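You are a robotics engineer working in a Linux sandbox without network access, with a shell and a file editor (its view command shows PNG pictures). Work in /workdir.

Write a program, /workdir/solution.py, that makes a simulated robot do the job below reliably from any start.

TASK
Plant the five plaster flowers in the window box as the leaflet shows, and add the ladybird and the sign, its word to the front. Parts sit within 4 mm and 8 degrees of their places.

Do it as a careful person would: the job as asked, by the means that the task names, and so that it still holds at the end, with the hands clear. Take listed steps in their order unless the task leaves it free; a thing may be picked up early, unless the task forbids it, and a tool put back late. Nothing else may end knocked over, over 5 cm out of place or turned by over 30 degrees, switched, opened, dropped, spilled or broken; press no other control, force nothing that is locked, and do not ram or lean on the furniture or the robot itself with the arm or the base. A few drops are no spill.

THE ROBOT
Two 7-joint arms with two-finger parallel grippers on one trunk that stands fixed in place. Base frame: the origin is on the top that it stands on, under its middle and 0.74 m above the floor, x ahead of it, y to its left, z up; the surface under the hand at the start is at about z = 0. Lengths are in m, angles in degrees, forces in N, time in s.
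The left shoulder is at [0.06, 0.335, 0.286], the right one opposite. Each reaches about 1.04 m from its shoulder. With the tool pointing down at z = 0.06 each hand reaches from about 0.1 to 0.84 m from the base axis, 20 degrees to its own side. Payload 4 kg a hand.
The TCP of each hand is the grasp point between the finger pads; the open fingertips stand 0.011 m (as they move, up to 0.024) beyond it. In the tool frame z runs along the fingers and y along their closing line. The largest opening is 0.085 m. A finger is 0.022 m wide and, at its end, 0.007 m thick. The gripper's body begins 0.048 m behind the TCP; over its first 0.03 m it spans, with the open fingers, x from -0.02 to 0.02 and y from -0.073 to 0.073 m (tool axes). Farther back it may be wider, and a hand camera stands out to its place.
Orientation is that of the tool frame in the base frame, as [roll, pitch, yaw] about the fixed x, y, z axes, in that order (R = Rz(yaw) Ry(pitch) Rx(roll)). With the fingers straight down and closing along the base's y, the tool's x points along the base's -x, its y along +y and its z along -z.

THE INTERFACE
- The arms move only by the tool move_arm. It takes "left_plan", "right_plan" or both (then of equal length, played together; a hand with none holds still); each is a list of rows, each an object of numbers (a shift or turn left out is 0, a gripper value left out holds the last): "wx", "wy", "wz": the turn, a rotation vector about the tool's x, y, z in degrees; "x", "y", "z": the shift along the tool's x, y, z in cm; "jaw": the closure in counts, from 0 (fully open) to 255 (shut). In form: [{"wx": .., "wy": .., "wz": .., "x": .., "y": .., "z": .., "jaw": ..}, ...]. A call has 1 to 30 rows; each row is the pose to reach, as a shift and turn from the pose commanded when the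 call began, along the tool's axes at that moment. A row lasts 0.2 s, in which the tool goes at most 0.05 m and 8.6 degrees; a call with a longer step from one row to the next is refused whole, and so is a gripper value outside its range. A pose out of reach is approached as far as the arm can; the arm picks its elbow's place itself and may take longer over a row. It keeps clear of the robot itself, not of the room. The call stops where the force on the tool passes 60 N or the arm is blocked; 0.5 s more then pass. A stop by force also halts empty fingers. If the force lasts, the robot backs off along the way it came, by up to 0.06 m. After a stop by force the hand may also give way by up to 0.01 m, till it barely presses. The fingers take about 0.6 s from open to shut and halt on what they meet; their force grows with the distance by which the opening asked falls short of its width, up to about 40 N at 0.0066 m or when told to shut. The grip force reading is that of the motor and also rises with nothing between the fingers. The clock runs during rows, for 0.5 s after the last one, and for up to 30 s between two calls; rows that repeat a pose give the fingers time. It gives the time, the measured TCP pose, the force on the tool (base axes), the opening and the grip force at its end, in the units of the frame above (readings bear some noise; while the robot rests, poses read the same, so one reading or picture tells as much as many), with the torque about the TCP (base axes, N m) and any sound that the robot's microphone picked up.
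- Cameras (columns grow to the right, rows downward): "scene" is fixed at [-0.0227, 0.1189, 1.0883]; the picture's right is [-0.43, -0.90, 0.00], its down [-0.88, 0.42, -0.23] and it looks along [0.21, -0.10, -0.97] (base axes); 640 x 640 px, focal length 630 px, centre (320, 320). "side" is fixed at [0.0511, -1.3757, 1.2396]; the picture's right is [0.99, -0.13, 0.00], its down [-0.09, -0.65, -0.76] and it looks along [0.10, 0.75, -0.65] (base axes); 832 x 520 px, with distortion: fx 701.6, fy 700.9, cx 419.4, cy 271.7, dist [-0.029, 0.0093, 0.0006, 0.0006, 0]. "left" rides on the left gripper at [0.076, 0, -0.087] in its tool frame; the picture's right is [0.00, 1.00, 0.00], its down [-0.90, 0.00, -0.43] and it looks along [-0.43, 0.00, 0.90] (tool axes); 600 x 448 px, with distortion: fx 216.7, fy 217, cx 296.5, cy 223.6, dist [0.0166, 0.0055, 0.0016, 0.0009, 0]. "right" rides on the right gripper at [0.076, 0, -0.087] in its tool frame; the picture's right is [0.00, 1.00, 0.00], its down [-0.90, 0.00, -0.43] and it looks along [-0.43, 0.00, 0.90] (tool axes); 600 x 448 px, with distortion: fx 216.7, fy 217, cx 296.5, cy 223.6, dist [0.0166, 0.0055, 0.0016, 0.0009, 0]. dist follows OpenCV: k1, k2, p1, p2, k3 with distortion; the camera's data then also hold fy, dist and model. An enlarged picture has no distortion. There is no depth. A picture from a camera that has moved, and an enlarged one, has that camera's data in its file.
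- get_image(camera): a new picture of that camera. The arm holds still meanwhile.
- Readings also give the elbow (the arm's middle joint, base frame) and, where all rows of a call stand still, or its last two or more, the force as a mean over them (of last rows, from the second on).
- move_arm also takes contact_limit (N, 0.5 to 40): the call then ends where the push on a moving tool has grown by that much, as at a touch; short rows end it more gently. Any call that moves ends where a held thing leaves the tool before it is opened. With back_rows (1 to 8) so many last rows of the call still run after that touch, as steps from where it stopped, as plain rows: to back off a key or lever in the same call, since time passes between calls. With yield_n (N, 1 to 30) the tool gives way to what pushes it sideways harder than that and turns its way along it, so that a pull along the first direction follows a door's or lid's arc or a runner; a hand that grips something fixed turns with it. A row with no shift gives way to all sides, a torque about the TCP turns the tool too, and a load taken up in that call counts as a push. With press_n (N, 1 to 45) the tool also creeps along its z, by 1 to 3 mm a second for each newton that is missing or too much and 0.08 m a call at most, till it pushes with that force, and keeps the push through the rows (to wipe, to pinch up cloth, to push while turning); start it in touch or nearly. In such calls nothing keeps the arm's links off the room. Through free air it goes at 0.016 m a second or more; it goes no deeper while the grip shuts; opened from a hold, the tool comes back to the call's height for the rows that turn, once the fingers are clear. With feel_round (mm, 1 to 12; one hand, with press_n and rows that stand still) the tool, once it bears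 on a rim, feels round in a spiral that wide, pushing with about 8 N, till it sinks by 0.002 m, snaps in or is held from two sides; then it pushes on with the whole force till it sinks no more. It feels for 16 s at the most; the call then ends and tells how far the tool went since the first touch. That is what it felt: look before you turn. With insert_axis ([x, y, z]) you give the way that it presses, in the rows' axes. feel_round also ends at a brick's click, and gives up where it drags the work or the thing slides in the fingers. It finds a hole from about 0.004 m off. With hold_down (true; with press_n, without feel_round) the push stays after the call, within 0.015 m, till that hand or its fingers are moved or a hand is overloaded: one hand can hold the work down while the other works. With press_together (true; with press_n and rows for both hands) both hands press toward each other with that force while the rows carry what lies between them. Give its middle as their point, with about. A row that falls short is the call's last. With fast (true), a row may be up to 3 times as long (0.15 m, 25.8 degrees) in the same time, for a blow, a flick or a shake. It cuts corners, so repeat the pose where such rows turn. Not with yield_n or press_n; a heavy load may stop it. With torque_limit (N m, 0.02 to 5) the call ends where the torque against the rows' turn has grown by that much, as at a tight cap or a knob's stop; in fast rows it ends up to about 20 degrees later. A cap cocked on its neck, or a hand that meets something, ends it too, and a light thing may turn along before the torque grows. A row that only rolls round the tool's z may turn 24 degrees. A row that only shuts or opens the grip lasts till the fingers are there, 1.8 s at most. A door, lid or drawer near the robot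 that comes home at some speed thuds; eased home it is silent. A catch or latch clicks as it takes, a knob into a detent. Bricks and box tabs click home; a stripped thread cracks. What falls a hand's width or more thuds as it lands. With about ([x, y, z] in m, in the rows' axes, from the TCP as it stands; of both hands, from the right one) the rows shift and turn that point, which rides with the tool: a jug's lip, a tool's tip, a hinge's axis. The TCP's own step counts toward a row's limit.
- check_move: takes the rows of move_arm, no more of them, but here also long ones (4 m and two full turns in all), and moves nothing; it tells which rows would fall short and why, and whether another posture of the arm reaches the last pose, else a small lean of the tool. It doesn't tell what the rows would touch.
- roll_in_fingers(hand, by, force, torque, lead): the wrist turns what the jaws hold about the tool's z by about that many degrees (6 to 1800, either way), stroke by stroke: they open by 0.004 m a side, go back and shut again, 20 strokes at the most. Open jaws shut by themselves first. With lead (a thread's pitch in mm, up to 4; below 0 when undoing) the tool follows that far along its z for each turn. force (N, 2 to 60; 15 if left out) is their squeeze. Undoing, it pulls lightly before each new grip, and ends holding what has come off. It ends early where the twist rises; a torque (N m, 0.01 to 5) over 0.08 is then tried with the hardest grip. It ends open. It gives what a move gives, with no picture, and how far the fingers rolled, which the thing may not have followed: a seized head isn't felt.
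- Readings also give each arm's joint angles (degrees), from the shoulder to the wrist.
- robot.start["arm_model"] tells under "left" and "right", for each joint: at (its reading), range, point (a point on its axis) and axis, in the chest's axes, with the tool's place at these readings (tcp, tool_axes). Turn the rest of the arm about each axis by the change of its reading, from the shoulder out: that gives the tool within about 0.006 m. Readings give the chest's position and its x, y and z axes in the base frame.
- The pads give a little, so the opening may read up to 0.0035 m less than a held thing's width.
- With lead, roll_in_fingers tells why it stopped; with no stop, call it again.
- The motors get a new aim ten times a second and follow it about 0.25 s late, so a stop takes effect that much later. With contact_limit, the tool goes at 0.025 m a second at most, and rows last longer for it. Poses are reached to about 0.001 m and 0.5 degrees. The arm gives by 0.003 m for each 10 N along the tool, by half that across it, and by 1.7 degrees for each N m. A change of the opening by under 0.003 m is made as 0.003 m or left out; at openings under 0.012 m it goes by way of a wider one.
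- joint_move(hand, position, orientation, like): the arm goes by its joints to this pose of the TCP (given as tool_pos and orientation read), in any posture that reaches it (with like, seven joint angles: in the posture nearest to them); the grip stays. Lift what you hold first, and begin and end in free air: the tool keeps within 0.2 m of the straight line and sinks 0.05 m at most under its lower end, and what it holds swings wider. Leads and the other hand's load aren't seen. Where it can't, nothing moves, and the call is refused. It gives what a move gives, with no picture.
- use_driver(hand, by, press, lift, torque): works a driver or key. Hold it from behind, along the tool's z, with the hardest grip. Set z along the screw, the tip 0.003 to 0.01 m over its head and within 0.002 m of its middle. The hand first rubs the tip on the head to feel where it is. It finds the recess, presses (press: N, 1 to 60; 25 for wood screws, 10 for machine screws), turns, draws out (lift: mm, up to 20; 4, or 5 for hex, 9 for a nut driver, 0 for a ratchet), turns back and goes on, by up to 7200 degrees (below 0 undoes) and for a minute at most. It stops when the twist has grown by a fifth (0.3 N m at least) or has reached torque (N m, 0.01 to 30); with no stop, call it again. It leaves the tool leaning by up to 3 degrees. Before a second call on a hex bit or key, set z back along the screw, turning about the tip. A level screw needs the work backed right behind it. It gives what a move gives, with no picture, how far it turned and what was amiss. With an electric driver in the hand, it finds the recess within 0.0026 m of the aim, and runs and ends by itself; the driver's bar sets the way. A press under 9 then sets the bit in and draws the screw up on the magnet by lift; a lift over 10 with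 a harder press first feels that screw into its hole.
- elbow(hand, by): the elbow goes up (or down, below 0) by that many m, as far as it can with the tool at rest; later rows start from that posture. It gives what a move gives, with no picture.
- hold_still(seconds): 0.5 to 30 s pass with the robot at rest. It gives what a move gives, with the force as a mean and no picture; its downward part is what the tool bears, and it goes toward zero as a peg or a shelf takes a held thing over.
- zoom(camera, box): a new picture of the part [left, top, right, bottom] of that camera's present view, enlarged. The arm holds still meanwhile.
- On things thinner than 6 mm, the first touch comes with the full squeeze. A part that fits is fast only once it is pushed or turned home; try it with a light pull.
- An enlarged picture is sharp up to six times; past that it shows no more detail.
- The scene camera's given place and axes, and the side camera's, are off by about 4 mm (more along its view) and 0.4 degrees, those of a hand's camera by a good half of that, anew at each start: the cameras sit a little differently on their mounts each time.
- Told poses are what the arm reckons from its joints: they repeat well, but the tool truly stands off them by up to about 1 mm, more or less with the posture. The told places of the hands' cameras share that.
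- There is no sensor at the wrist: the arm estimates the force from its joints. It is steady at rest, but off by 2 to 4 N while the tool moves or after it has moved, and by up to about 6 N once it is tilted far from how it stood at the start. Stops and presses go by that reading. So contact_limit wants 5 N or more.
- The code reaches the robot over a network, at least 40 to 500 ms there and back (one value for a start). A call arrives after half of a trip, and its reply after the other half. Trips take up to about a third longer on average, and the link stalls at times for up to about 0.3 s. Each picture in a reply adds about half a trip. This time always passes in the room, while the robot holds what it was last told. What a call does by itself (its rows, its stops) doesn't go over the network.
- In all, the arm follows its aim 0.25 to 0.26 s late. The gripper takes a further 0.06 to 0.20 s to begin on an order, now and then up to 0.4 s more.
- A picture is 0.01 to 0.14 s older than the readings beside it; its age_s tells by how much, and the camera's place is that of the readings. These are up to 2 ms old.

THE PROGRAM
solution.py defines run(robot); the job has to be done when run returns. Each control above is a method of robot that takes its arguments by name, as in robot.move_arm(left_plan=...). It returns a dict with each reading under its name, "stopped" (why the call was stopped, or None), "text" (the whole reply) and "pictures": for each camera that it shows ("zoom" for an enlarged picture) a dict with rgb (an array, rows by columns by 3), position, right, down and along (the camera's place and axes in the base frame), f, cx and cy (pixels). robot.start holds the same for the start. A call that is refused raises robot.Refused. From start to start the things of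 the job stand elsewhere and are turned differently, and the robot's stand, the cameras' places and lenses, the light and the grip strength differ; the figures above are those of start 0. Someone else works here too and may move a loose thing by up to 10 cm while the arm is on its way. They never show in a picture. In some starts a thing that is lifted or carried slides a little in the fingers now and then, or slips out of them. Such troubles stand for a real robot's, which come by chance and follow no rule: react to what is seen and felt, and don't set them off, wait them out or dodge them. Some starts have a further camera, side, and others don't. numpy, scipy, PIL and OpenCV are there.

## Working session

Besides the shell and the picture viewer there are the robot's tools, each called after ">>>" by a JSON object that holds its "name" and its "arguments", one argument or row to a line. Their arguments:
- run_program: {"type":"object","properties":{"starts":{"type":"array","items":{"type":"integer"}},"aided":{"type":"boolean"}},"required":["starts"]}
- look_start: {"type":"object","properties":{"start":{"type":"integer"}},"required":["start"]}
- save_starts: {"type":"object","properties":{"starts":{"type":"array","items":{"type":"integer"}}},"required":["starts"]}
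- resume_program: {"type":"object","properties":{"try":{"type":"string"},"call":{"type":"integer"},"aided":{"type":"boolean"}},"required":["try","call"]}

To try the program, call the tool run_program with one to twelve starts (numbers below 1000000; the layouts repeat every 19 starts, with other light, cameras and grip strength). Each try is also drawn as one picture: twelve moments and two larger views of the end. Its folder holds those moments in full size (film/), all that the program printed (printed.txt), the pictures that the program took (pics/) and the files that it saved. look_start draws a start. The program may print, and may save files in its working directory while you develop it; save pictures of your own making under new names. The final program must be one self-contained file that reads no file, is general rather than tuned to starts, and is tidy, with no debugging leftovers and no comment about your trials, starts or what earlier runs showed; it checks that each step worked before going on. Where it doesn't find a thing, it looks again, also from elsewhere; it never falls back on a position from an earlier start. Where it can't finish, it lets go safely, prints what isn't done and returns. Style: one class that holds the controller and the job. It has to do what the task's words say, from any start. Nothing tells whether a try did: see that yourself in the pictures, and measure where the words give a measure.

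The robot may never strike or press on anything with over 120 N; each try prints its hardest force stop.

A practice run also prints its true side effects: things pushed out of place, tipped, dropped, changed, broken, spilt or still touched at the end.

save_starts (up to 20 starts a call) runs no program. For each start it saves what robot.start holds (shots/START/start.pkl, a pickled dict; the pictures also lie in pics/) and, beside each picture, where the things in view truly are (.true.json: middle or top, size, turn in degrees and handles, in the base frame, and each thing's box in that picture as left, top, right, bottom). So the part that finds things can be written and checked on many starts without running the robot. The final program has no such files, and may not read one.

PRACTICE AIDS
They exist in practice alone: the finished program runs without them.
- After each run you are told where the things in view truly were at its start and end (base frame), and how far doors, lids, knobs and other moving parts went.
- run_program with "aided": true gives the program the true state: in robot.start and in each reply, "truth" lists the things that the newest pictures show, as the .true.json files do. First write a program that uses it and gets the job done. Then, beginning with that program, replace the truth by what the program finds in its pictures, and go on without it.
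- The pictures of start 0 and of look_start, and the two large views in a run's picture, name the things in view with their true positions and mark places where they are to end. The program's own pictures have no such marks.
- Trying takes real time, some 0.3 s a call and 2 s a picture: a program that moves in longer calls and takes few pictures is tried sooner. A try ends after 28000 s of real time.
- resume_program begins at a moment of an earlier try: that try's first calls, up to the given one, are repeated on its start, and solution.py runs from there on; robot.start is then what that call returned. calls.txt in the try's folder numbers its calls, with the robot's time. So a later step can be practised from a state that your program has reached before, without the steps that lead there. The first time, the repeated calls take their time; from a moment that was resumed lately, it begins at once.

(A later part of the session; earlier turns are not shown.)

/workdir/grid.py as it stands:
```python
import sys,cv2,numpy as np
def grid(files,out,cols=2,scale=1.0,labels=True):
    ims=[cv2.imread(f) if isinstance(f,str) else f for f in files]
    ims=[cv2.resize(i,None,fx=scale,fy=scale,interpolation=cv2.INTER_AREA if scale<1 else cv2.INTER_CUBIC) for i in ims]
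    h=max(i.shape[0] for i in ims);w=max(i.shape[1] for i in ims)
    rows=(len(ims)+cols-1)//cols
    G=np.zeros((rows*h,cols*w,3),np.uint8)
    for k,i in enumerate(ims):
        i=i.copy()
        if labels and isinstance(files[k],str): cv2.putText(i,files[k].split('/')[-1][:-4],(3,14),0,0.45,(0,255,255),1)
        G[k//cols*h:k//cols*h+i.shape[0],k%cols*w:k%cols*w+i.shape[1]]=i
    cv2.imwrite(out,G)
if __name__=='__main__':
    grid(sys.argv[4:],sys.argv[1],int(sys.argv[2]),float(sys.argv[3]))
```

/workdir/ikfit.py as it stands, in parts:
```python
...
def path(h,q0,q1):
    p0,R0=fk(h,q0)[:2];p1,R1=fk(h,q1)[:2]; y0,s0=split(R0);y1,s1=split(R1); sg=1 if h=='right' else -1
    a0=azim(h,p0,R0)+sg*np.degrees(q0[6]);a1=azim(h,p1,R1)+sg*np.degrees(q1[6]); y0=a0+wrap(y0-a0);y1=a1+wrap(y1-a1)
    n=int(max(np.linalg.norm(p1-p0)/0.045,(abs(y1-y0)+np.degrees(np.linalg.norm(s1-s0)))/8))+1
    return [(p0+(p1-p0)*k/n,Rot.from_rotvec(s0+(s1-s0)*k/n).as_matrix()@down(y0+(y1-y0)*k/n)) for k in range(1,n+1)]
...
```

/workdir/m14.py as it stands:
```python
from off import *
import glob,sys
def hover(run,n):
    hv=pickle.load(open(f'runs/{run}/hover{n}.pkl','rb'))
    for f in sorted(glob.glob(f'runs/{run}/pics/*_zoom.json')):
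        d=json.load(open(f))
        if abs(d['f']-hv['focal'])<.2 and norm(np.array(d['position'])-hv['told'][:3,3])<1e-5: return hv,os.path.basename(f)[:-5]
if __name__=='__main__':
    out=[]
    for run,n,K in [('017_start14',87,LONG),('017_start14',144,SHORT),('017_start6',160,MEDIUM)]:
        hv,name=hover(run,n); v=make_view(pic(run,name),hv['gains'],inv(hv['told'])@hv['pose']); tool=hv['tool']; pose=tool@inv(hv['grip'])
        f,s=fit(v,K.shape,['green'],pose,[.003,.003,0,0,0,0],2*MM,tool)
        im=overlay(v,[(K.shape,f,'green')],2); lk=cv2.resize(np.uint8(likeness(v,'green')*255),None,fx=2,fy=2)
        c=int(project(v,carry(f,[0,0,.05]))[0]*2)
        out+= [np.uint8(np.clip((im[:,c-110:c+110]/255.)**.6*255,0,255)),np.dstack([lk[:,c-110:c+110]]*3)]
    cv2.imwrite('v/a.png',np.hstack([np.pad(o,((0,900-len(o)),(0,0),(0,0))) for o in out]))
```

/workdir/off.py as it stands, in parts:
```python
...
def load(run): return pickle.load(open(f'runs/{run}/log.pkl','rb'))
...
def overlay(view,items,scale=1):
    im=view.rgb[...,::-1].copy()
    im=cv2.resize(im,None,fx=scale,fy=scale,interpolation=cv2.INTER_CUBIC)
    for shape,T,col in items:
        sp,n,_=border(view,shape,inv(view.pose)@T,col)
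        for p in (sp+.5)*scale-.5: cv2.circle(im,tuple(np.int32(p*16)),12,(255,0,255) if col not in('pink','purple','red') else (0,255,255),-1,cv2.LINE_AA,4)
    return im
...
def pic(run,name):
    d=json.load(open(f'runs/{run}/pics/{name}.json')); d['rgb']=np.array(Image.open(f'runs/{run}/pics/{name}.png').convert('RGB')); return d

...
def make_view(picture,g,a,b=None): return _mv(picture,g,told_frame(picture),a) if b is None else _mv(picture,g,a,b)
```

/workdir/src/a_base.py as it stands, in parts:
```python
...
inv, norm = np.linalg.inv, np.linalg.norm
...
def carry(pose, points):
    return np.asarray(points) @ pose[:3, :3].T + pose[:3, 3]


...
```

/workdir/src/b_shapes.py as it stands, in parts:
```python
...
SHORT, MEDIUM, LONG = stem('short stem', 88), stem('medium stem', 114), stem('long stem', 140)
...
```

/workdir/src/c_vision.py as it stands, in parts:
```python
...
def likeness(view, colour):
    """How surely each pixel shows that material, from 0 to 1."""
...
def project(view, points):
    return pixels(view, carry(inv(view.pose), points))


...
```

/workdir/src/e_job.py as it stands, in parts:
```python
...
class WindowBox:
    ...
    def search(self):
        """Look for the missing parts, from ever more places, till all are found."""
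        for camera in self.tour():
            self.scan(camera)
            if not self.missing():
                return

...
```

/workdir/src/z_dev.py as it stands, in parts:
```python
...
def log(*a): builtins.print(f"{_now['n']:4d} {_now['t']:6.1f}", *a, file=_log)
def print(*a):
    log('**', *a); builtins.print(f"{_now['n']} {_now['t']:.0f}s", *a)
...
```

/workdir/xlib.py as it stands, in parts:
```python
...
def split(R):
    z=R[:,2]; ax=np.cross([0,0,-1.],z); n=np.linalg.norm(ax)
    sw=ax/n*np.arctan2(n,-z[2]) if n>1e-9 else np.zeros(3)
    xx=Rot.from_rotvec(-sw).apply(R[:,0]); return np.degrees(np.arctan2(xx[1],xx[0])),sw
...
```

```bash
cd /workdir && cat > m15.py <<'E'
from off import *
from m14 import hover
out=[]
for run,n,K in [('020_start11',169,SHORT),('020_start12',176,SHORT),('020_start13',143,SHORT)]:
    hv,name=hover(run,n) if False else (pickle.load(open(f'runs/{run}/hover{n}.pkl','rb')),None)
    import glob
    name=min(glob.glob(f'runs/{run}/pics/*_zoom.json'),key=lambda f:(lambda d:abs(d['f']-hv['focal'])+1e3*norm(np.array(d['position'])-hv['told'][:3,3]))(json.load(open(f))))
    name=os.path.basename(name)[:-5]
    v=make_view(pic(run,name),hv['gains'],hv['told'],inv(hv['told'])@hv['pose']); tool=hv['tool']; pose=tool@inv(hv['grip'])
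    im=overlay(v,[(K.shape,pose,'green')],2); lk=cv2.resize(np.uint8(likeness(v,'green')*255),None,fx=2,fy=2)
    c=int(project(v,carry(pose,[0,0,.05]))[0]*2)
    out+= [np.uint8(np.clip((im[:,c-130:c+130]/255.)**.6*255,0,255)),np.dstack([lk[:,c-130:c+130]]*3)]
cv2.imwrite('v/a.png',np.hstack([np.pad(o,((0,900-len(o)),(0,0),(0,0))) for o in out]))
E
python m15.py
```

```text
(no output)
```

View /workdir/v/a.png

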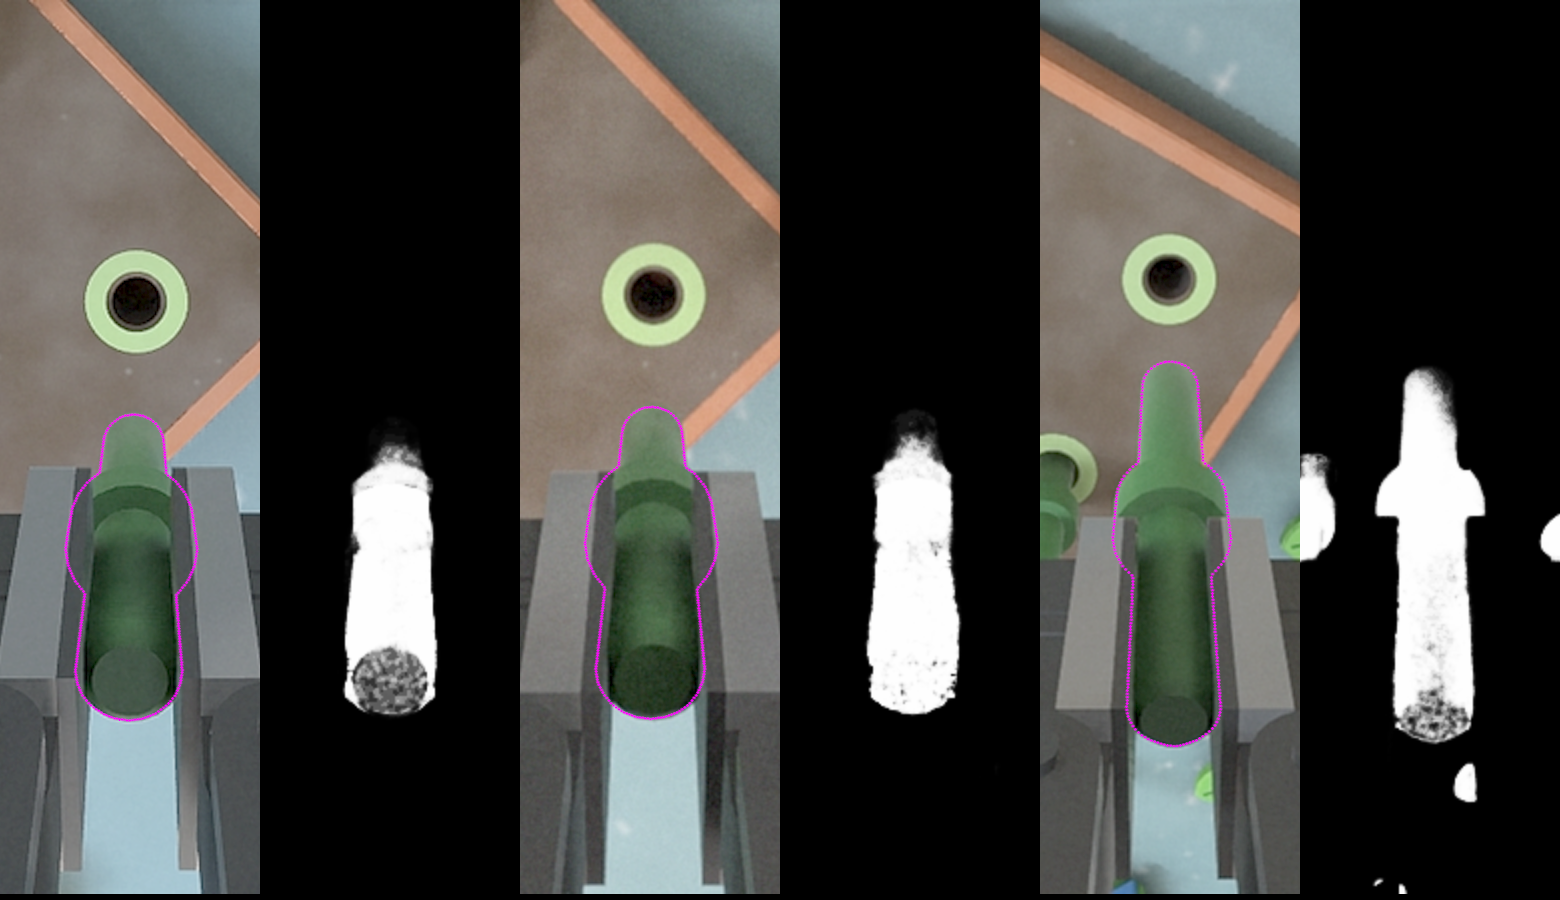

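```bash
cd /workdir && cat > st1.py <<'E'
import re,glob,sys,numpy as np,collections
np.set_printoptions(precision=1,suppress=True,linewidth=200)
pat=sys.argv[1]
D=collections.defaultdict(lambda:collections.defaultdict(list))
def vec(s): return np.array(s.replace('|',' ').split(),float)
for f in sorted(glob.glob(f'runs/{pat}*/log.txt')):
    kind=None; first=False
    for l in open(f):
        if '=====' in l: kind=re.search(r'===== (.*) x ',l)[1]; kind='stem' if 'stem' in kind else kind if kind in('sign','ladybird','leaf pair') else 'head'; first=True
        w=l.split()
        if len(w)<3: continue
        tag=f.split('/')[1]+':'+w[0]
        if w[2]=='load' and first:
            v=vec(re.search(r'tool axes \(([^)]*)\)',l)[1]); sh=eval(l[l.rindex('['):]); D[kind]['load'].append((v,tag,sh)); first=False
        if w[2]=='LOWER' and w[3]=='True':
            v=vec(re.search(r'off \(([^)]*)\)',l)[1]); v[2]-=float(w[-1])*1e3; D[kind]['lower'].append((v,tag,''))
        if w[2]=='LOWER' and w[3]=='False': D[kind]['miss'].append(tag)
        if w[2]=='done': D[kind]['done'].append((vec(re.search(r'\(([^)]*)\)',l)[1]),tag,''))
for k,d in D.items():
    print('==',k,'misses',len(d['miss']),d['miss'][:4])
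    for t in('load','lower','done'):
        A=np.array([x[0] for x in d[t]]); print(' ',t,len(A),'med',np.median(A,0),'sd',1.48*np.median(abs(A-np.median(A,0)),0))
        for v,tag,sh in d[t]:
            if abs(v[:3]).max()>2.2 or abs(v[3:]).max()>3.2: print('      ',tag,v,sh)
E
python st1.py 020; grep -h "heard" runs/020*/log.txt | sed 's/.*heard/heard/' | sort | uniq -c
```

```text
== ladybird misses 0 []
  load 12 med [-0.2  0.   0.   0.   0.  -0.2] sd [0.3 0.4 0.1 0.  0.  0.2]
  lower 12 med [ 0.1 -0.2  0.3  0.1 -0.1 -0.1] sd [0.1 0.4 0.1 0.1 0.2 0.1]
  done 12 med [ 0.5 -0.5 -0.1  0.   0.  -0.4] sd [0.2 0.4 0.4 0.  0.  0.4]
== stem misses 32 ['020_start10:1464', '020_start11:172', '020_start11:178', '020_start11:185']
  load 60 med [0.2 0.  0.  0.  0.  0. ] sd [0.3 0.3 0.  0.1 0.1 0.1]
       020_start10:1460 [ 5.   0.1 -8.8  0.2 -0.9  2.6] [0.6, 0.73, 0.74, 0.73, 0.72]
       020_start11:169 [ 4.   0.1 -4.7  0.4  2.7  0.6] [0.46, 0.54, 0.49, 0.35, 0.46]
       020_start12:176 [ 4.9 -0.1 -5.7  0.5  2.6  0.4] [0.5, 0.54, 0.54, 0.52, 0.49]
       020_start13:143 [ 3.7 -0.3 -7.4 -0.5  0.  -1.2] [0.6, 0.72, 0.71, 0.72, 0.69]
       020_start13:187 [ 4.4 -0.1 -4.8  0.1  3.8  0.3] [0.49, 0.5, 0.5, 0.37, 0.47]
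       020_start7:170 [ 4.2 -0.4 -5.3 -0.  -1.1 -1.5] [0.57, 0.49, 0.57, 0.56, 0.58]
  lower 57 med [0.1 0.  0.2 0.  0.  0. ] sd [0.3 0.3 0.4 0.1 0.1 0.1]
       020_start12:120 [-0.3 -0.7  4.  -0.2  0.   0.1] 
       020_start15:115 [ 0.8 -0.1  3.5  0.  -0.2 -0.2] 
       020_start7:173 [-1.2  0.2 -5.9 -0.   0.2  0.1] 
  done 57 med [ 0.1  0.  -0.2  0.   0.  -0.1] sd [0.3 0.3 0.3 0.1 0.1 1.2]
       020_start7:178 [ 0.1 -0.  -0.   0.  -0.   3.4] 
== leaf pair misses 0 []
  load 57 med [ 0.   0.   0.   0.   0.1 -2.1] sd [0.4 0.4 0.  0.  0.1 1.5]
       020_start10:1511 [ 0.5 -0.1  1.8 -0.2  1.5 -3.9] [0.82, 0.85, 0.86, 0.85, 0.86]
       020_start10:1533 [ 0.3 -0.3 -1.8 -0.1  2.5 -3.6] [0.75, 0.6, 0.59, 0.75, 0.76]
       020_start11:241 [-0.7 -0.1  2.3 -0.2  1.4 -4. ] [0.87, 0.92, 0.92, 0.92, 0.93]
       020_start11:307 [ -0.9   0.6  -0.3   1.    0.6 -11.6] [0.28, 0.85, 0.85, 0.85, 0.85]
       020_start12:314 [ 1.3 -0.3 -1.6 -1.3  1.1 -6.4] [0.86, 0.87, 0.4, 0.87, 0.87]
       020_start15:213 [ 0.   0.6 -0.1 -0.  -0.  -4.6] [0.85, 0.85, 0.85, 0.85, 0.85]
       020_start15:276 [ 0.1  0.5  1.8 -0.3  1.2 -4.6] [0.97, 0.98, 0.98, 0.98, 0.98]
       020_start17:228 [-0.6  0.4 -1.2 -1.   1.2 -8.6] [0.69, 0.74, 0.79, 0.8, 0.8]
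       020_start18:188 [-0.3 -0.   0.3 -0.4  1.6 -3.3] [0.89, 0.92, 0.93, 0.92, 0.91]
       020_start18:272 [-0.6 -0.2 -1.7 -0.7  2.  -6.1] [0.85, 0.85, 0.44, 0.85, 0.84]
       020_start5:209 [-0.8 -0.1  1.6 -0.4  0.7 -7.2] [0.86, 0.86, 0.86, 0.86, 0.86]
       020_start5:265 [-1.   0.1 -0.1 -0.   0.1 -5.7] [0.93, 0.93, 0.93, 0.93, 0.93]
       020_start5:314 [-0.8 -0.7 -1.3 -1.2  1.3 -5.9] [0.81, 0.83, 0.51, 0.84, 0.82]
       020_start7:211 [ 0.5 -0.2  0.  -0.   0.  -5. ] [0.87, 0.86, 0.85, 0.86, 0.86]
       020_start7:253 [ 2.  -0.5  0.1  0.1 -0.  -8.9] [0.97, 0.96, 0.96, 0.97, 0.96]
  lower 58 med [ 0.   0.2 -0.5  0.   0.   0. ] sd [0.4 0.4 0.6 0.1 0.1 0.1]
       020_start12:277 [-0.9  0.6 -2.7  0.1  0.1  0.1] 
       020_start13:329 [ 0.6 -0.7 -3.   0.   0.2 -0.2] 
       020_start16:207 [-0.4  0.9 -3.2  0.2 -0.  -0.2] 
       020_start8:244 [-0.8  0.4 -3.   0.3  0.2 -0.2] 
  done 57 med [ 0.1 -0.1 -0.2  0.   0.  -0.2] sd [0.4 0.6 0.3 0.1 0.1 0.3]
       020_start17:196 [ 0.2  0.1 -0.5 -0.2 -0.2 -3.4] 
       020_start7:241 [ 2.8  0.1 -0.2  0.2 -0.3 -0.6] 
       020_start9:195 [ 0.1 -0.2 -0.4 -0.1  0.  -3.8] 
== head misses 0 []
  load 57 med [0.1 0.1 0.  0.  0.  0. ] sd [0.3 0.4 0.  0.  0.1 0.4]
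       020_start16:308 [ 1.1  0.3  3.1 -0.1  0.6 -0. ] [0.8, 0.92, 0.91, 0.93, 0.92]
       020_start5:375 [ 1.2 -0.4 -0.   0.   0.  -3.3] [0.95, 0.94, 0.94, 0.94, 0.95]
  lower 57 med [0.2 0.1 0.1 0.  0.  0. ] sd [0.7 0.7 0.3 0.1 0.1 0.1]
  done 57 med [ 0.3 -0.1 -0.2  0.   0.   0. ] sd [0.4 0.6 0.3 0.3 0.3 0.3]
== sign misses 0 []
  load 11 med [ 0.2  0.3 -0.1  0.   0.2 -0.1] sd [0.3 0.3 0.1 0.  0.1 0.3]
       020_start16:65 [ 0.6  0.6 -7.4  0.1 -0.7  0.1] [0.12, 0.69, 0.68, 0.89, 0.97]
       020_start7:69 [ 4.4 -0.5 -0.8 -1.1 -5.7 -0.6] [0.36, 0.25, 0.21, 0.21, 0.42]
  lower 11 med [ 0.   0.   1.2 -0.1  0.  -0.1] sd [0.3 0.4 0.7 0.1 0.1 0.1]
  done 11 med [ 0.1 -0.6 -0.2  0.   0.   0.1] sd [0.4 0.3 0.3 0.  0.  0.1]
      1 heard: crash
```

```bash
cd /workdir && sh_() { awk -v a=$2 -v b=$3 '$1>=a && $1<=b' runs/$1/log.txt | sed 's/ q \[[^]]*\]//; s/  */ /g' | grep -v " plan " | cut -c1-175; echo; }; sh_ 020_start16 58 68; sh_ 020_start12 108 120; sh_ 020_start7 62 73; sh_ 020_start13 326 337
```

```text
 58 136.2 feel l [238.2 259.8 59.7] [-179.8, 15.1, 7.4] F [-1.4, 0.0, -0.1] w 78.0 0.1
 59 137.9 jaw l [238.5 259.7 59.8] [-179.8, 15.0, 7.7] F [-1.5, 0.1, 0.1] w 63.5 30.9
 60 139.4 mv l [237.9 259.8 94.5] [-179.8, 15.0, 7.6] F [-1.0, 0.5, -1.5] w 63.5 30.5
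 61 140.7 mv l [253.5 261.8 153. ] [-179.8, 15.0, 7.7] F [-1.8, 0.6, -1.7] w 63.5 30.1
 62 142.2 mv l [253.2 261.5 223.7] [-179.8, 15.0, 7.7] F [-1.8, -0.8, -2.1] w 63.5 30.4
 63 144.6 jm l [338.3 51.9 222.7] [180.0, 15.0, -1.5] F [-0.7, -0.6, -1.1] w 63.5 31.1
 64 146.6 mv l [338.3 52.6 138.3] [180.0, 15.0, -1.5] F [-1.9, 0.1, -1.5] w 63.5 30.5
 65 146.6 loose sign (-0.4 -0.6 7.4 | -0.2 0.7 -0.3) 0.97
 65 146.6 load (-0.5 -1.9 -7.1 | 0.7 -0.1 0.1) tool axes (0.6 0.6 -7.4 | 0.1 -0.7 0.1) [0.12, 0.69, 0.68, 0.89, 0.97]
 65 146.6 place [320.6 52.3 28.8 y-91.7 lean0.0] planter [354.8 -8.8 0.0 y-91.7 lean0.0] rel (0.5 0.2 -0.2 | -0.0 0.0 0.0) [1.0]
 66 150.2 feel l [325.7 51.4 87.8] [180.0, 15.5, -2.0] F [-0.8, -0.2, -1.6] w 63.5 30.7
 67 153.7 feel l [324.7 51.2 71.5] [-180.0, 15.8, -1.9] F [-2.2, -0.6, -0.8] w 63.5 30.2 stopped in row 14 (left hand): TOUCH
 67 153.7 LOWER True off (0.4 -0.9 -0.1 | -0.1 -0.1 -0.1) early 0.0
 68 153.7 stands True [0.72]

 108 241.0 feel l [409.6 266.2 118.7] [-179.8, -0.4, 48.4] F [-0.8, -0.5, 1.7] w 23.5 0.0 head pan, tilt: [-1.6, 62.0]
 109 242.2 jaw l [409.5 266.2 118.6] [-179.8, -0.4, 48.4] F [-0.9, -0.5, 1.7] w 10.1 35.8 head pan, tilt: [-1.6, 62.0]
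 110 243.8 mv l [409.1 266.2 153.8] [-179.8, -0.4, 48.4] F [-2.0, -0.5, -2.2] w 10.1 35.7 head pan, tilt: [-1.6, 62.0]
 111 245.3 mv l [408.8 266.6 213.8] [-179.8, -0.4, 48.4] F [-0.2, -2.2, -2.6] w 10.1 35.8 head pan, tilt: [-1.6, 62.0]
 112 247.0 mv l [409.5 266.5 296.4] [-179.8, -0.4, 48.4] F [-0.8, -1.0, 0.4] w 10.1 35.8 head pan, tilt: [-1.6, 62.0]
 113 250.2 jm l [352.1 77.1 295.6] [-180.0, -0.3, 60.4] F [-0.3, -0.3, 0.8] w 10.1 36.0 head pan, tilt: [-1.6, 62.0]
 114 252.1 mv l [352.5 77.5 215.3] [-180.0, -0.4, 60.4] F [-1.4, -1.6, 1.2] w 10.1 36.1 head pan, tilt: [-1.6, 62.0]
 115 252.1 loose medium stem (-3.9 0.3 8.1 | 0.1 1.7 -1.0) 0.81
 115 252.1 load (1.1 -0.2 -0.1 | -0.0 -0.2 0.0) tool axes (-0.6 -0.1 -0.1 | 0.0 -0.2 0.0) [0.68]
 115 252.1 place [352.7 78.0 15.7 y-89.7 lean0.1] planter [331.0 18.0 0.0 y-89.7 lean0.0] rel (0.1 0.1 -0.3 | -0.1 0.1 -0.0) [0.76]
 116 256.3 feel l [351.5 77.5 155. ] [-180.0, -0.4, 60.4] F [-1.6, -0.3, 0.5] w 10.1 36.1 head pan, tilt: [-1.6, 62.0]
 117 257.5 mv l [352.7 77. 155.2] [180.0, -0.3, 60.4] F [-1.9, -0.3, 1.4] w 10.1 35.7 head pan, tilt: [-1.6, 62.0]
 118 261.2 feel l [352.3 77. 130.3] [179.9, 0.0, 60.4] F [0.1, 0.4, 3.3] w 10.1 35.5 head pan, tilt: [-1.6, 62.0] stopped in row 15 (left hand): TOUCH
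 119 262.8 feel l [352.4 76.9 130.3] [179.9, 0.0, 60.4] F [0.0, 0.1, 2.8] w 10.1 36.4 head pan, tilt: [-1.6, 62.0] stopped in row 4 (left hand): TOUCH
 120 264.6 feel l [352.5 76.9 130.3] [179.9, 0.0, 60.4] F [-0.4, 1.1, 1.9] w 10.1 35.7 head pan, tilt: [-1.6, 62.0] stopped in row 4 (left hand): TOUCH
 120 264.6 LOWER True off (-0.3 -0.7 4.0 | -0.2 0.0 0.1) early 0.0

 62 132.5 feel l [264.9 306.4 59.1] [179.9, 15.0, 0.4] F [-0.6, 0.2, -0.6] w 77.3 0.0
 63 134.2 jaw l [265. 306.4 59.3] [179.9, 15.0, 0.4] F [-0.6, 0.2, -0.4] w 63.7 22.3
 64 135.7 mv l [265.2 306.5 94.4] [179.9, 15.0, 0.4] F [-1.1, -0.5, 0.9] w 63.7 22.8
 65 137.1 mv l [280.8 306.4 152.7] [179.9, 15.0, 0.4] F [-1.8, -1.3, 0.4] w 63.7 22.9
 66 138.6 mv l [280.3 306.3 223.3] [179.9, 15.0, 0.4] F [-0.8, -1.7, -0.3] w 63.7 22.8
 67 145.2 jm l [327.7 -12.2 222.8] [179.9, 14.9, 177.4] F [0.7, -0.2, 1.0] w 63.7 22.5
 68 147.0 mv l [327.4 -12.7 138.3] [179.9, 14.9, 177.4] F [1.8, -3.4, 1.1] w 63.7 22.7
 69 147.0 loose sign (-3.4 0.3 1.0 | 1.1 5.1 0.9) 0.43
 69 147.0 load (-0.1 -1.0 -0.0 | 5.7 0.9 -0.8) tool axes (4.4 -0.5 -0.8 | -1.1 -5.7 -0.6) [0.36, 0.25, 0.21, 0.21, 0.42]
 69 147.0 place [345.5 -13.6 29.0 y87.3 lean0.0] planter [312.3 48.0 0.0 y87.3 lean0.0] rel (-0.2 -0.3 0.0 | -0.0 0.0 -0.0) [1.0]
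 70 150.6 feel l [338.6 -13.8 79.8] [179.2, 20.6, 177.9] F [-0.2, -1.9, -1.4] w 63.7 23.3
 71 151.6 mv l [339.6 -13.6 79.9] [179.2, 20.6, 177.9] F [-0.4, -1.6, -1.3] w 63.7 22.8
 72 154.8 feel l [339.2 -13.4 65.6] [179.2, 20.6, 177.9] F [0.4, -1.5, 1.7] w 63.7 22.0 stopped in row 13 (left hand): TOUCH
 73 156.0 feel l [339.2 -13.8 65.6] [179.2, 20.6, 177.9] F [0.1, -1.3, 2.0] w 63.7 23.0 stopped in row 3 (left hand): TOUCH

 326 594.8 loose leaf pair (-0.4 -0.4 0.3 | -0.2 -0.7 -0.3) 0.93
 326 594.8 load (-0.2 0.4 0.0 | -0.0 0.2 0.3) tool axes (0.1 0.4 0.0 | 0.0 0.2 0.3) [0.92]
 326 594.8 place [361.8 160.8 68.5 y-53.3 lean0.2] planter [342.6 41.1 0.0 y-88.3 lean0.0] rel (1.1 0.1 0.2 | 0.1 0.2 0.0) [0.93]
 327 598.3 feel r [362.2 161.3 136.9] [180.0, -0.1, 126.3] F [-1.5, 1.7, 1.0] w 20.7 41.3
 328 603.1 feel r [361.9 161.8 92.6] [179.9, -0.1, 126.3] F [1.2, -0.2, 3.9] w 20.7 41.7
 329 604.7 feel r [362.1 162.3 92.7] [180.0, -0.1, 126.3] F [0.0, -0.9, 2.7] w 20.7 41.8 stopped in row 5 (right hand): TOUCH
 329 604.7 LOWER True off (0.6 -0.7 -3.0 | 0.0 0.2 -0.2) early 0.0
 330 604.7 stands True [0.38]
 331 605.9 jaw r [362. 161.8 92.3] [180.0, -0.1, 126.3] F [-0.6, -0.6, 0.4] w 34.4 0.0
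 332 607.5 mv r [361.9 161.6 135.9] [180.0, -0.1, 126.3] F [-1.9, -0.1, 0.4] w 34.4 0.0
 333 609.0 mv r [362.1 160. 196.5] [179.9, -0.1, 126.3] F [-0.8, 0.5, -0.2] w 34.4 0.1
 334 609.0 measure leaf pair True [361.9 162.0 68.5 y-63.2 lean0.2] (-0.9 0.8 -0.0 | -0.0 0.0 -9.9) [1.0, 1.0, 1.0, 0.29]
 334 609.0 ** leaf pair: it does not sit right
 335 612.7 mv r [362. 160. 207.9] [180.0, -0.1, 126.3] F [-0.9, 0.8, -1.1] w 34.4 0.0
 336 614.8 jm r [361.7 161.8 212.9] [-180.0, -0.1, 101.9] F [-0.2, 0.0, -2.2] w 34.4 0.0
 337 615.8 mv r [362.3 161.2 197.1] [-180.0, 0.0, 102.0] F [-0.3, -0.9, -0.4] w 34.4 0.1
```

```bash
cd /workdir && python - <<'E'
import cv2,numpy as np
from grid import grid
fs=['020_start16/ov/0065_hover','020_start12/ov/0115_hover','020_start7/ov/0069_hover','020_start13/ov/0326_hover']
ims=[cv2.imread(f'runs/{f}.jpg') for f in fs]
ims=[np.pad(i,((0,450-i.shape[0]),(0,600-i.shape[1]),(0,0))) for i in ims]
cv2.imwrite('v/a.png',np.vstack([np.hstack(ims[:2]),np.hstack(ims[2:])]))
E
```

```text
(no output)
```

View /workdir/v/a.png

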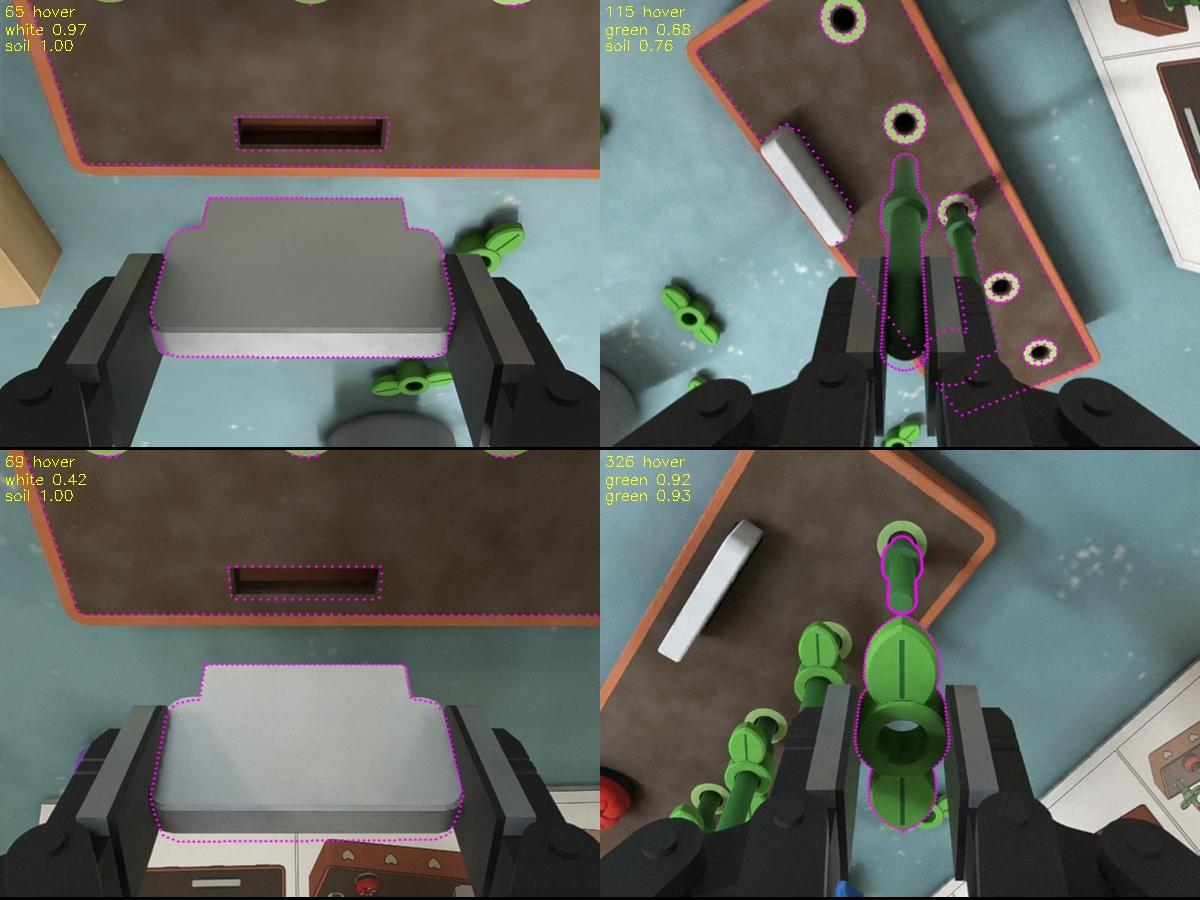

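```bash
cd /workdir && for r in runs/020*; do echo -n "$r: "; grep -o "head pan, tilt: \[[^]]*\]" $r/log.txt | sort | uniq -c | head -3 | tr '\n' ' '; echo; done | grep head; cat > st2.py <<'E'
import re,glob,sys,numpy as np
def vec(s): return np.array(s.replace('|',' ').replace(',',' ').split(),float)
rows=[]
for f in sorted(glob.glob(f'runs/{sys.argv[1]}*/log.txt')):
    kind=None
    for l in open(f):
        if '=====' in l: kind=re.search(r'===== (.*) x ',l)[1]; R={}
        if kind!='leaf pair': continue
        w=l.split()
        if w[2]=='measure' and 'turn' not in R: R['y']=float(re.search(r' y(\S+) ',l)[1])
        if w[2]=='jaw' and 'turn' not in R:
            m=re.search(r'\] \[([^\]]*)\] q.* w (\S+) (\S+)',l)
            if float(m[3])>10: o=vec(m[1]); R.update(turn=(o[2]-R['y']+90)%180-90,lean=o[1],w=float(m[2]),F=float(m[3]))
        if w[2]=='load' and 'dy' not in R: R['dy']=vec(re.search(r'load \(([^)]*)\)',l)[1])[5]; R['tag']=f.split('/')[1][4:]+':'+w[0]
        if w[2]=='LOWER' and 'z' not in R: R['z']=vec(re.search(r'off \(([^)]*)\)',l)[1])[2]-float(w[-1])*1e3
        if w[2]=='feel': R['w2']=float(re.search(r' w (\S+) ',l)[1])
        if w[2]=='measure' and 'z' in R and 'end' not in R: R['end']=vec(re.search(r'\(([^)]*)\)',l)[1])[5]; rows.append(R)
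for R in sorted(rows,key=lambda R:(round(R['turn']/15),R['dy'])): print(f"{R['tag']:12s} turn {R['turn']:6.1f} lean {R['lean']:4.0f} w {R['w']} {R['w2']} F {R['F']:4.0f} dyaw {R['dy']:5.1f} sum {R['turn']+R['dy']:5.1f} z {R['z']:5.1f} end {R['end']:5.1f}")
E
python st2.py 020
```

```text
runs/020_start12:     315 head pan, tilt: [-1.6, 62.0] 
start9:270   turn  -89.8 lean   15 w 56.0 56.0 F   35 dyaw  -1.4 sum -91.2 z  -1.6 end  -2.4
start17:271  turn  -89.8 lean   15 w 56.0 56.0 F   30 dyaw  -0.8 sum -90.6 z   0.0 end   0.7
start11:307  turn  -14.9 lean  -15 w 20.7 20.7 F   31 dyaw -11.4 sum -26.3 z  -0.5 end  -0.1
start17:228  turn  -15.1 lean   15 w 20.8 20.8 F   31 dyaw  -8.6 sum -23.7 z  -1.5 end  -0.2
start7:253   turn  -15.1 lean  -15 w 20.6 20.6 F   23 dyaw  -8.6 sum -23.7 z  -0.1 end   0.0
start5:209   turn  -15.1 lean    0 w 20.8 20.8 F   38 dyaw  -7.2 sum -22.3 z  -0.4 end  -0.2
start12:314  turn  -15.2 lean   15 w 20.8 20.8 F   36 dyaw  -6.5 sum -21.7 z  -1.3 end  -0.2
start18:272  turn  -15.1 lean   15 w 20.8 20.8 F   30 dyaw  -6.1 sum -21.2 z  -2.1 end   0.4
start5:314   turn  -15.2 lean   45 w 16.0 20.8 F   38 dyaw  -6.0 sum -21.2 z  -1.9 end  -0.1
start5:265   turn  -15.1 lean    0 w 0.0 20.8 F   31 dyaw  -5.7 sum -20.8 z   0.3 end  -0.3
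start7:211   turn  -14.9 lean   -0 w 20.6 20.6 F   23 dyaw  -5.0 sum -19.9 z  -0.0 end  -0.1
start15:213  turn  -15.1 lean    0 w 20.8 20.8 F   22 dyaw  -4.6 sum -19.7 z   0.5 end  -0.0
start15:276  turn  -14.8 lean    0 w 20.8 20.8 F   22 dyaw  -4.6 sum -19.4 z  -0.8 end  -0.4
start11:241  turn  -15.2 lean    0 w 20.7 20.7 F   32 dyaw  -4.0 sum -19.2 z   0.0 end  -1.9
start10:1511 turn  -15.0 lean    0 w 20.8 20.8 F   44 dyaw  -3.9 sum -18.9 z  -0.5 end  -0.0
start10:1533 turn  -15.1 lean   15 w 20.8 20.8 F   44 dyaw  -3.5 sum -18.6 z  -1.5 end  -0.1
start18:188  turn  -14.7 lean    0 w 20.8 20.8 F   30 dyaw  -3.3 sum -18.0 z  -1.1 end  -1.2
start18:229  turn  -15.2 lean    0 w 20.8 20.8 F   30 dyaw  -3.2 sum -18.4 z  -1.3 end  -0.1
start11:261  turn  -14.9 lean    0 w 20.7 20.7 F   32 dyaw  -3.1 sum -18.0 z  -0.9 end   0.1
start17:250  turn  -14.9 lean  -15 w 20.8 20.8 F   31 dyaw  -3.0 sum -17.9 z  -0.8 end  -0.3
start12:251  turn  -14.8 lean    0 w 20.8 20.8 F   35 dyaw  -2.8 sum -17.6 z   0.1 end  -2.1
start9:229   turn  -14.9 lean    0 w 20.6 20.6 F   35 dyaw  -2.7 sum -17.6 z  -0.3 end  -0.2
start13:286  turn  -14.9 lean    0 w 20.7 20.7 F   42 dyaw  -2.6 sum -17.5 z   0.2 end  -0.3
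start18:208  turn  -15.0 lean    0 w 20.8 20.8 F   30 dyaw  -2.5 sum -17.5 z  -0.9 end   0.0
start13:264  turn  -14.9 lean   -0 w 20.7 20.7 F   42 dyaw  -2.4 sum -17.3 z  -0.6 end  -2.9
start15:255  turn  -15.0 lean    0 w 20.8 20.8 F   23 dyaw  -2.3 sum -17.3 z  -0.0 end  -0.2
start16:204  turn  -14.8 lean    0 w 20.9 20.9 F   30 dyaw  -2.3 sum -17.1 z  -3.2 end  -2.0
start9:249   turn  -14.9 lean  -15 w 20.6 20.6 F   35 dyaw  -2.3 sum -17.2 z  -0.7 end  -0.3
start10:1488 turn  -15.0 lean    0 w 20.8 20.8 F   44 dyaw  -2.2 sum -17.2 z  -0.9 end  -2.0
start17:208  turn  -15.0 lean    0 w 20.8 20.8 F   31 dyaw  -2.1 sum -17.1 z  -0.5 end  -0.1
start7:233   turn  -15.0 lean   15 w 20.6 20.6 F   23 dyaw  -2.0 sum -17.0 z  -0.0 end  -0.6
start8:221   turn  -14.8 lean   -0 w 20.9 20.9 F   33 dyaw  -2.0 sum -16.8 z  -0.1 end   0.1
start15:235  turn  -14.7 lean    0 w 20.8 20.8 F   23 dyaw  -1.9 sum -16.6 z   0.1 end  -0.1
start17:188  turn  -15.0 lean   -0 w 20.8 20.8 F   31 dyaw  -1.9 sum -16.9 z   0.2 end  -3.4
start9:187   turn  -14.8 lean    0 w 20.6 20.6 F   35 dyaw  -1.9 sum -16.7 z   0.3 end  -3.8
start10:1553 turn  -15.0 lean  -15 w 20.8 20.8 F   43 dyaw  -1.8 sum -16.8 z  -0.0 end  -0.7
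start9:207   turn  -15.0 lean   -0 w 20.6 20.6 F   35 dyaw  -1.8 sum -16.8 z  -0.6 end  -0.1
start13:306  turn  -15.3 lean    0 w 20.7 20.7 F   42 dyaw  -1.7 sum -17.0 z  -0.1 end  -0.0
start18:249  turn  -14.8 lean   -0 w 20.8 20.8 F   30 dyaw  -1.5 sum -16.3 z   0.1 end  -0.1
start7:275   turn  -15.2 lean   -0 w 20.6 20.6 F   23 dyaw  -1.5 sum -16.7 z  -0.6 end  -0.1
start12:273  turn  -15.0 lean   -0 w 20.8 20.8 F   36 dyaw  -1.4 sum -16.4 z  -2.7 end  -2.2
start10:1575 turn  -14.9 lean   -0 w 20.8 20.8 F   44 dyaw  -1.3 sum -16.2 z  -0.4 end  -0.4
start8:241   turn  -15.1 lean   -0 w 20.9 20.9 F   33 dyaw  -1.3 sum -16.4 z  -3.0 end  -2.3
start11:284  turn  -15.0 lean   -0 w 20.7 20.7 F   32 dyaw  -1.2 sum -16.2 z  -0.4 end  -0.5
start12:294  turn  -15.1 lean    0 w 20.8 20.8 F   36 dyaw  -1.2 sum -16.3 z  -0.5 end  -0.6
start16:224  turn  -14.8 lean   -0 w 20.9 20.9 F   31 dyaw  -1.2 sum -16.0 z  -0.8 end  -0.3
start16:182  turn  -15.1 lean   -0 w 20.9 20.9 F   31 dyaw  -1.0 sum -16.1 z  -0.2 end  -3.2
start8:201   turn    0.0 lean   -0 w 0.0 20.9 F   26 dyaw  -1.1 sum  -1.1 z  -0.6 end  -2.1
start7:191   turn    0.1 lean    0 w 20.6 20.6 F   23 dyaw  -0.3 sum  -0.2 z  -0.1 end  -0.3
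start8:261   turn    0.2 lean  -15 w 20.9 20.9 F   33 dyaw  -0.3 sum  -0.1 z  -0.4 end   0.0
start5:189   turn    0.0 lean    0 w 20.8 20.8 F   38 dyaw  -0.2 sum  -0.2 z  -0.1 end  -0.1
start15:193  turn    0.1 lean   -0 w 20.8 20.8 F   23 dyaw  -0.1 sum  -0.0 z   0.1 end   0.1
start5:231   turn    0.2 lean  -15 w 20.8 20.8 F   38 dyaw  -0.0 sum   0.2 z  -0.4 end   0.2
start13:326  turn   -0.2 lean    0 w 20.7 20.7 F   42 dyaw   0.3 sum   0.1 z  -3.0 end  -9.9
start8:281   turn   15.0 lean   15 w 20.5 20.5 F   33 dyaw   2.9 sum  17.9 z  -1.8 end   0.9
start16:244  turn   89.8 lean   15 w 56.0 56.0 F   31 dyaw  -0.3 sum  89.5 z  -0.6 end   0.5
start16:267  turn   89.9 lean  -15 w 56.0 56.0 F   31 dyaw   0.8 sum  90.7 z  -0.6 end  -0.4
```

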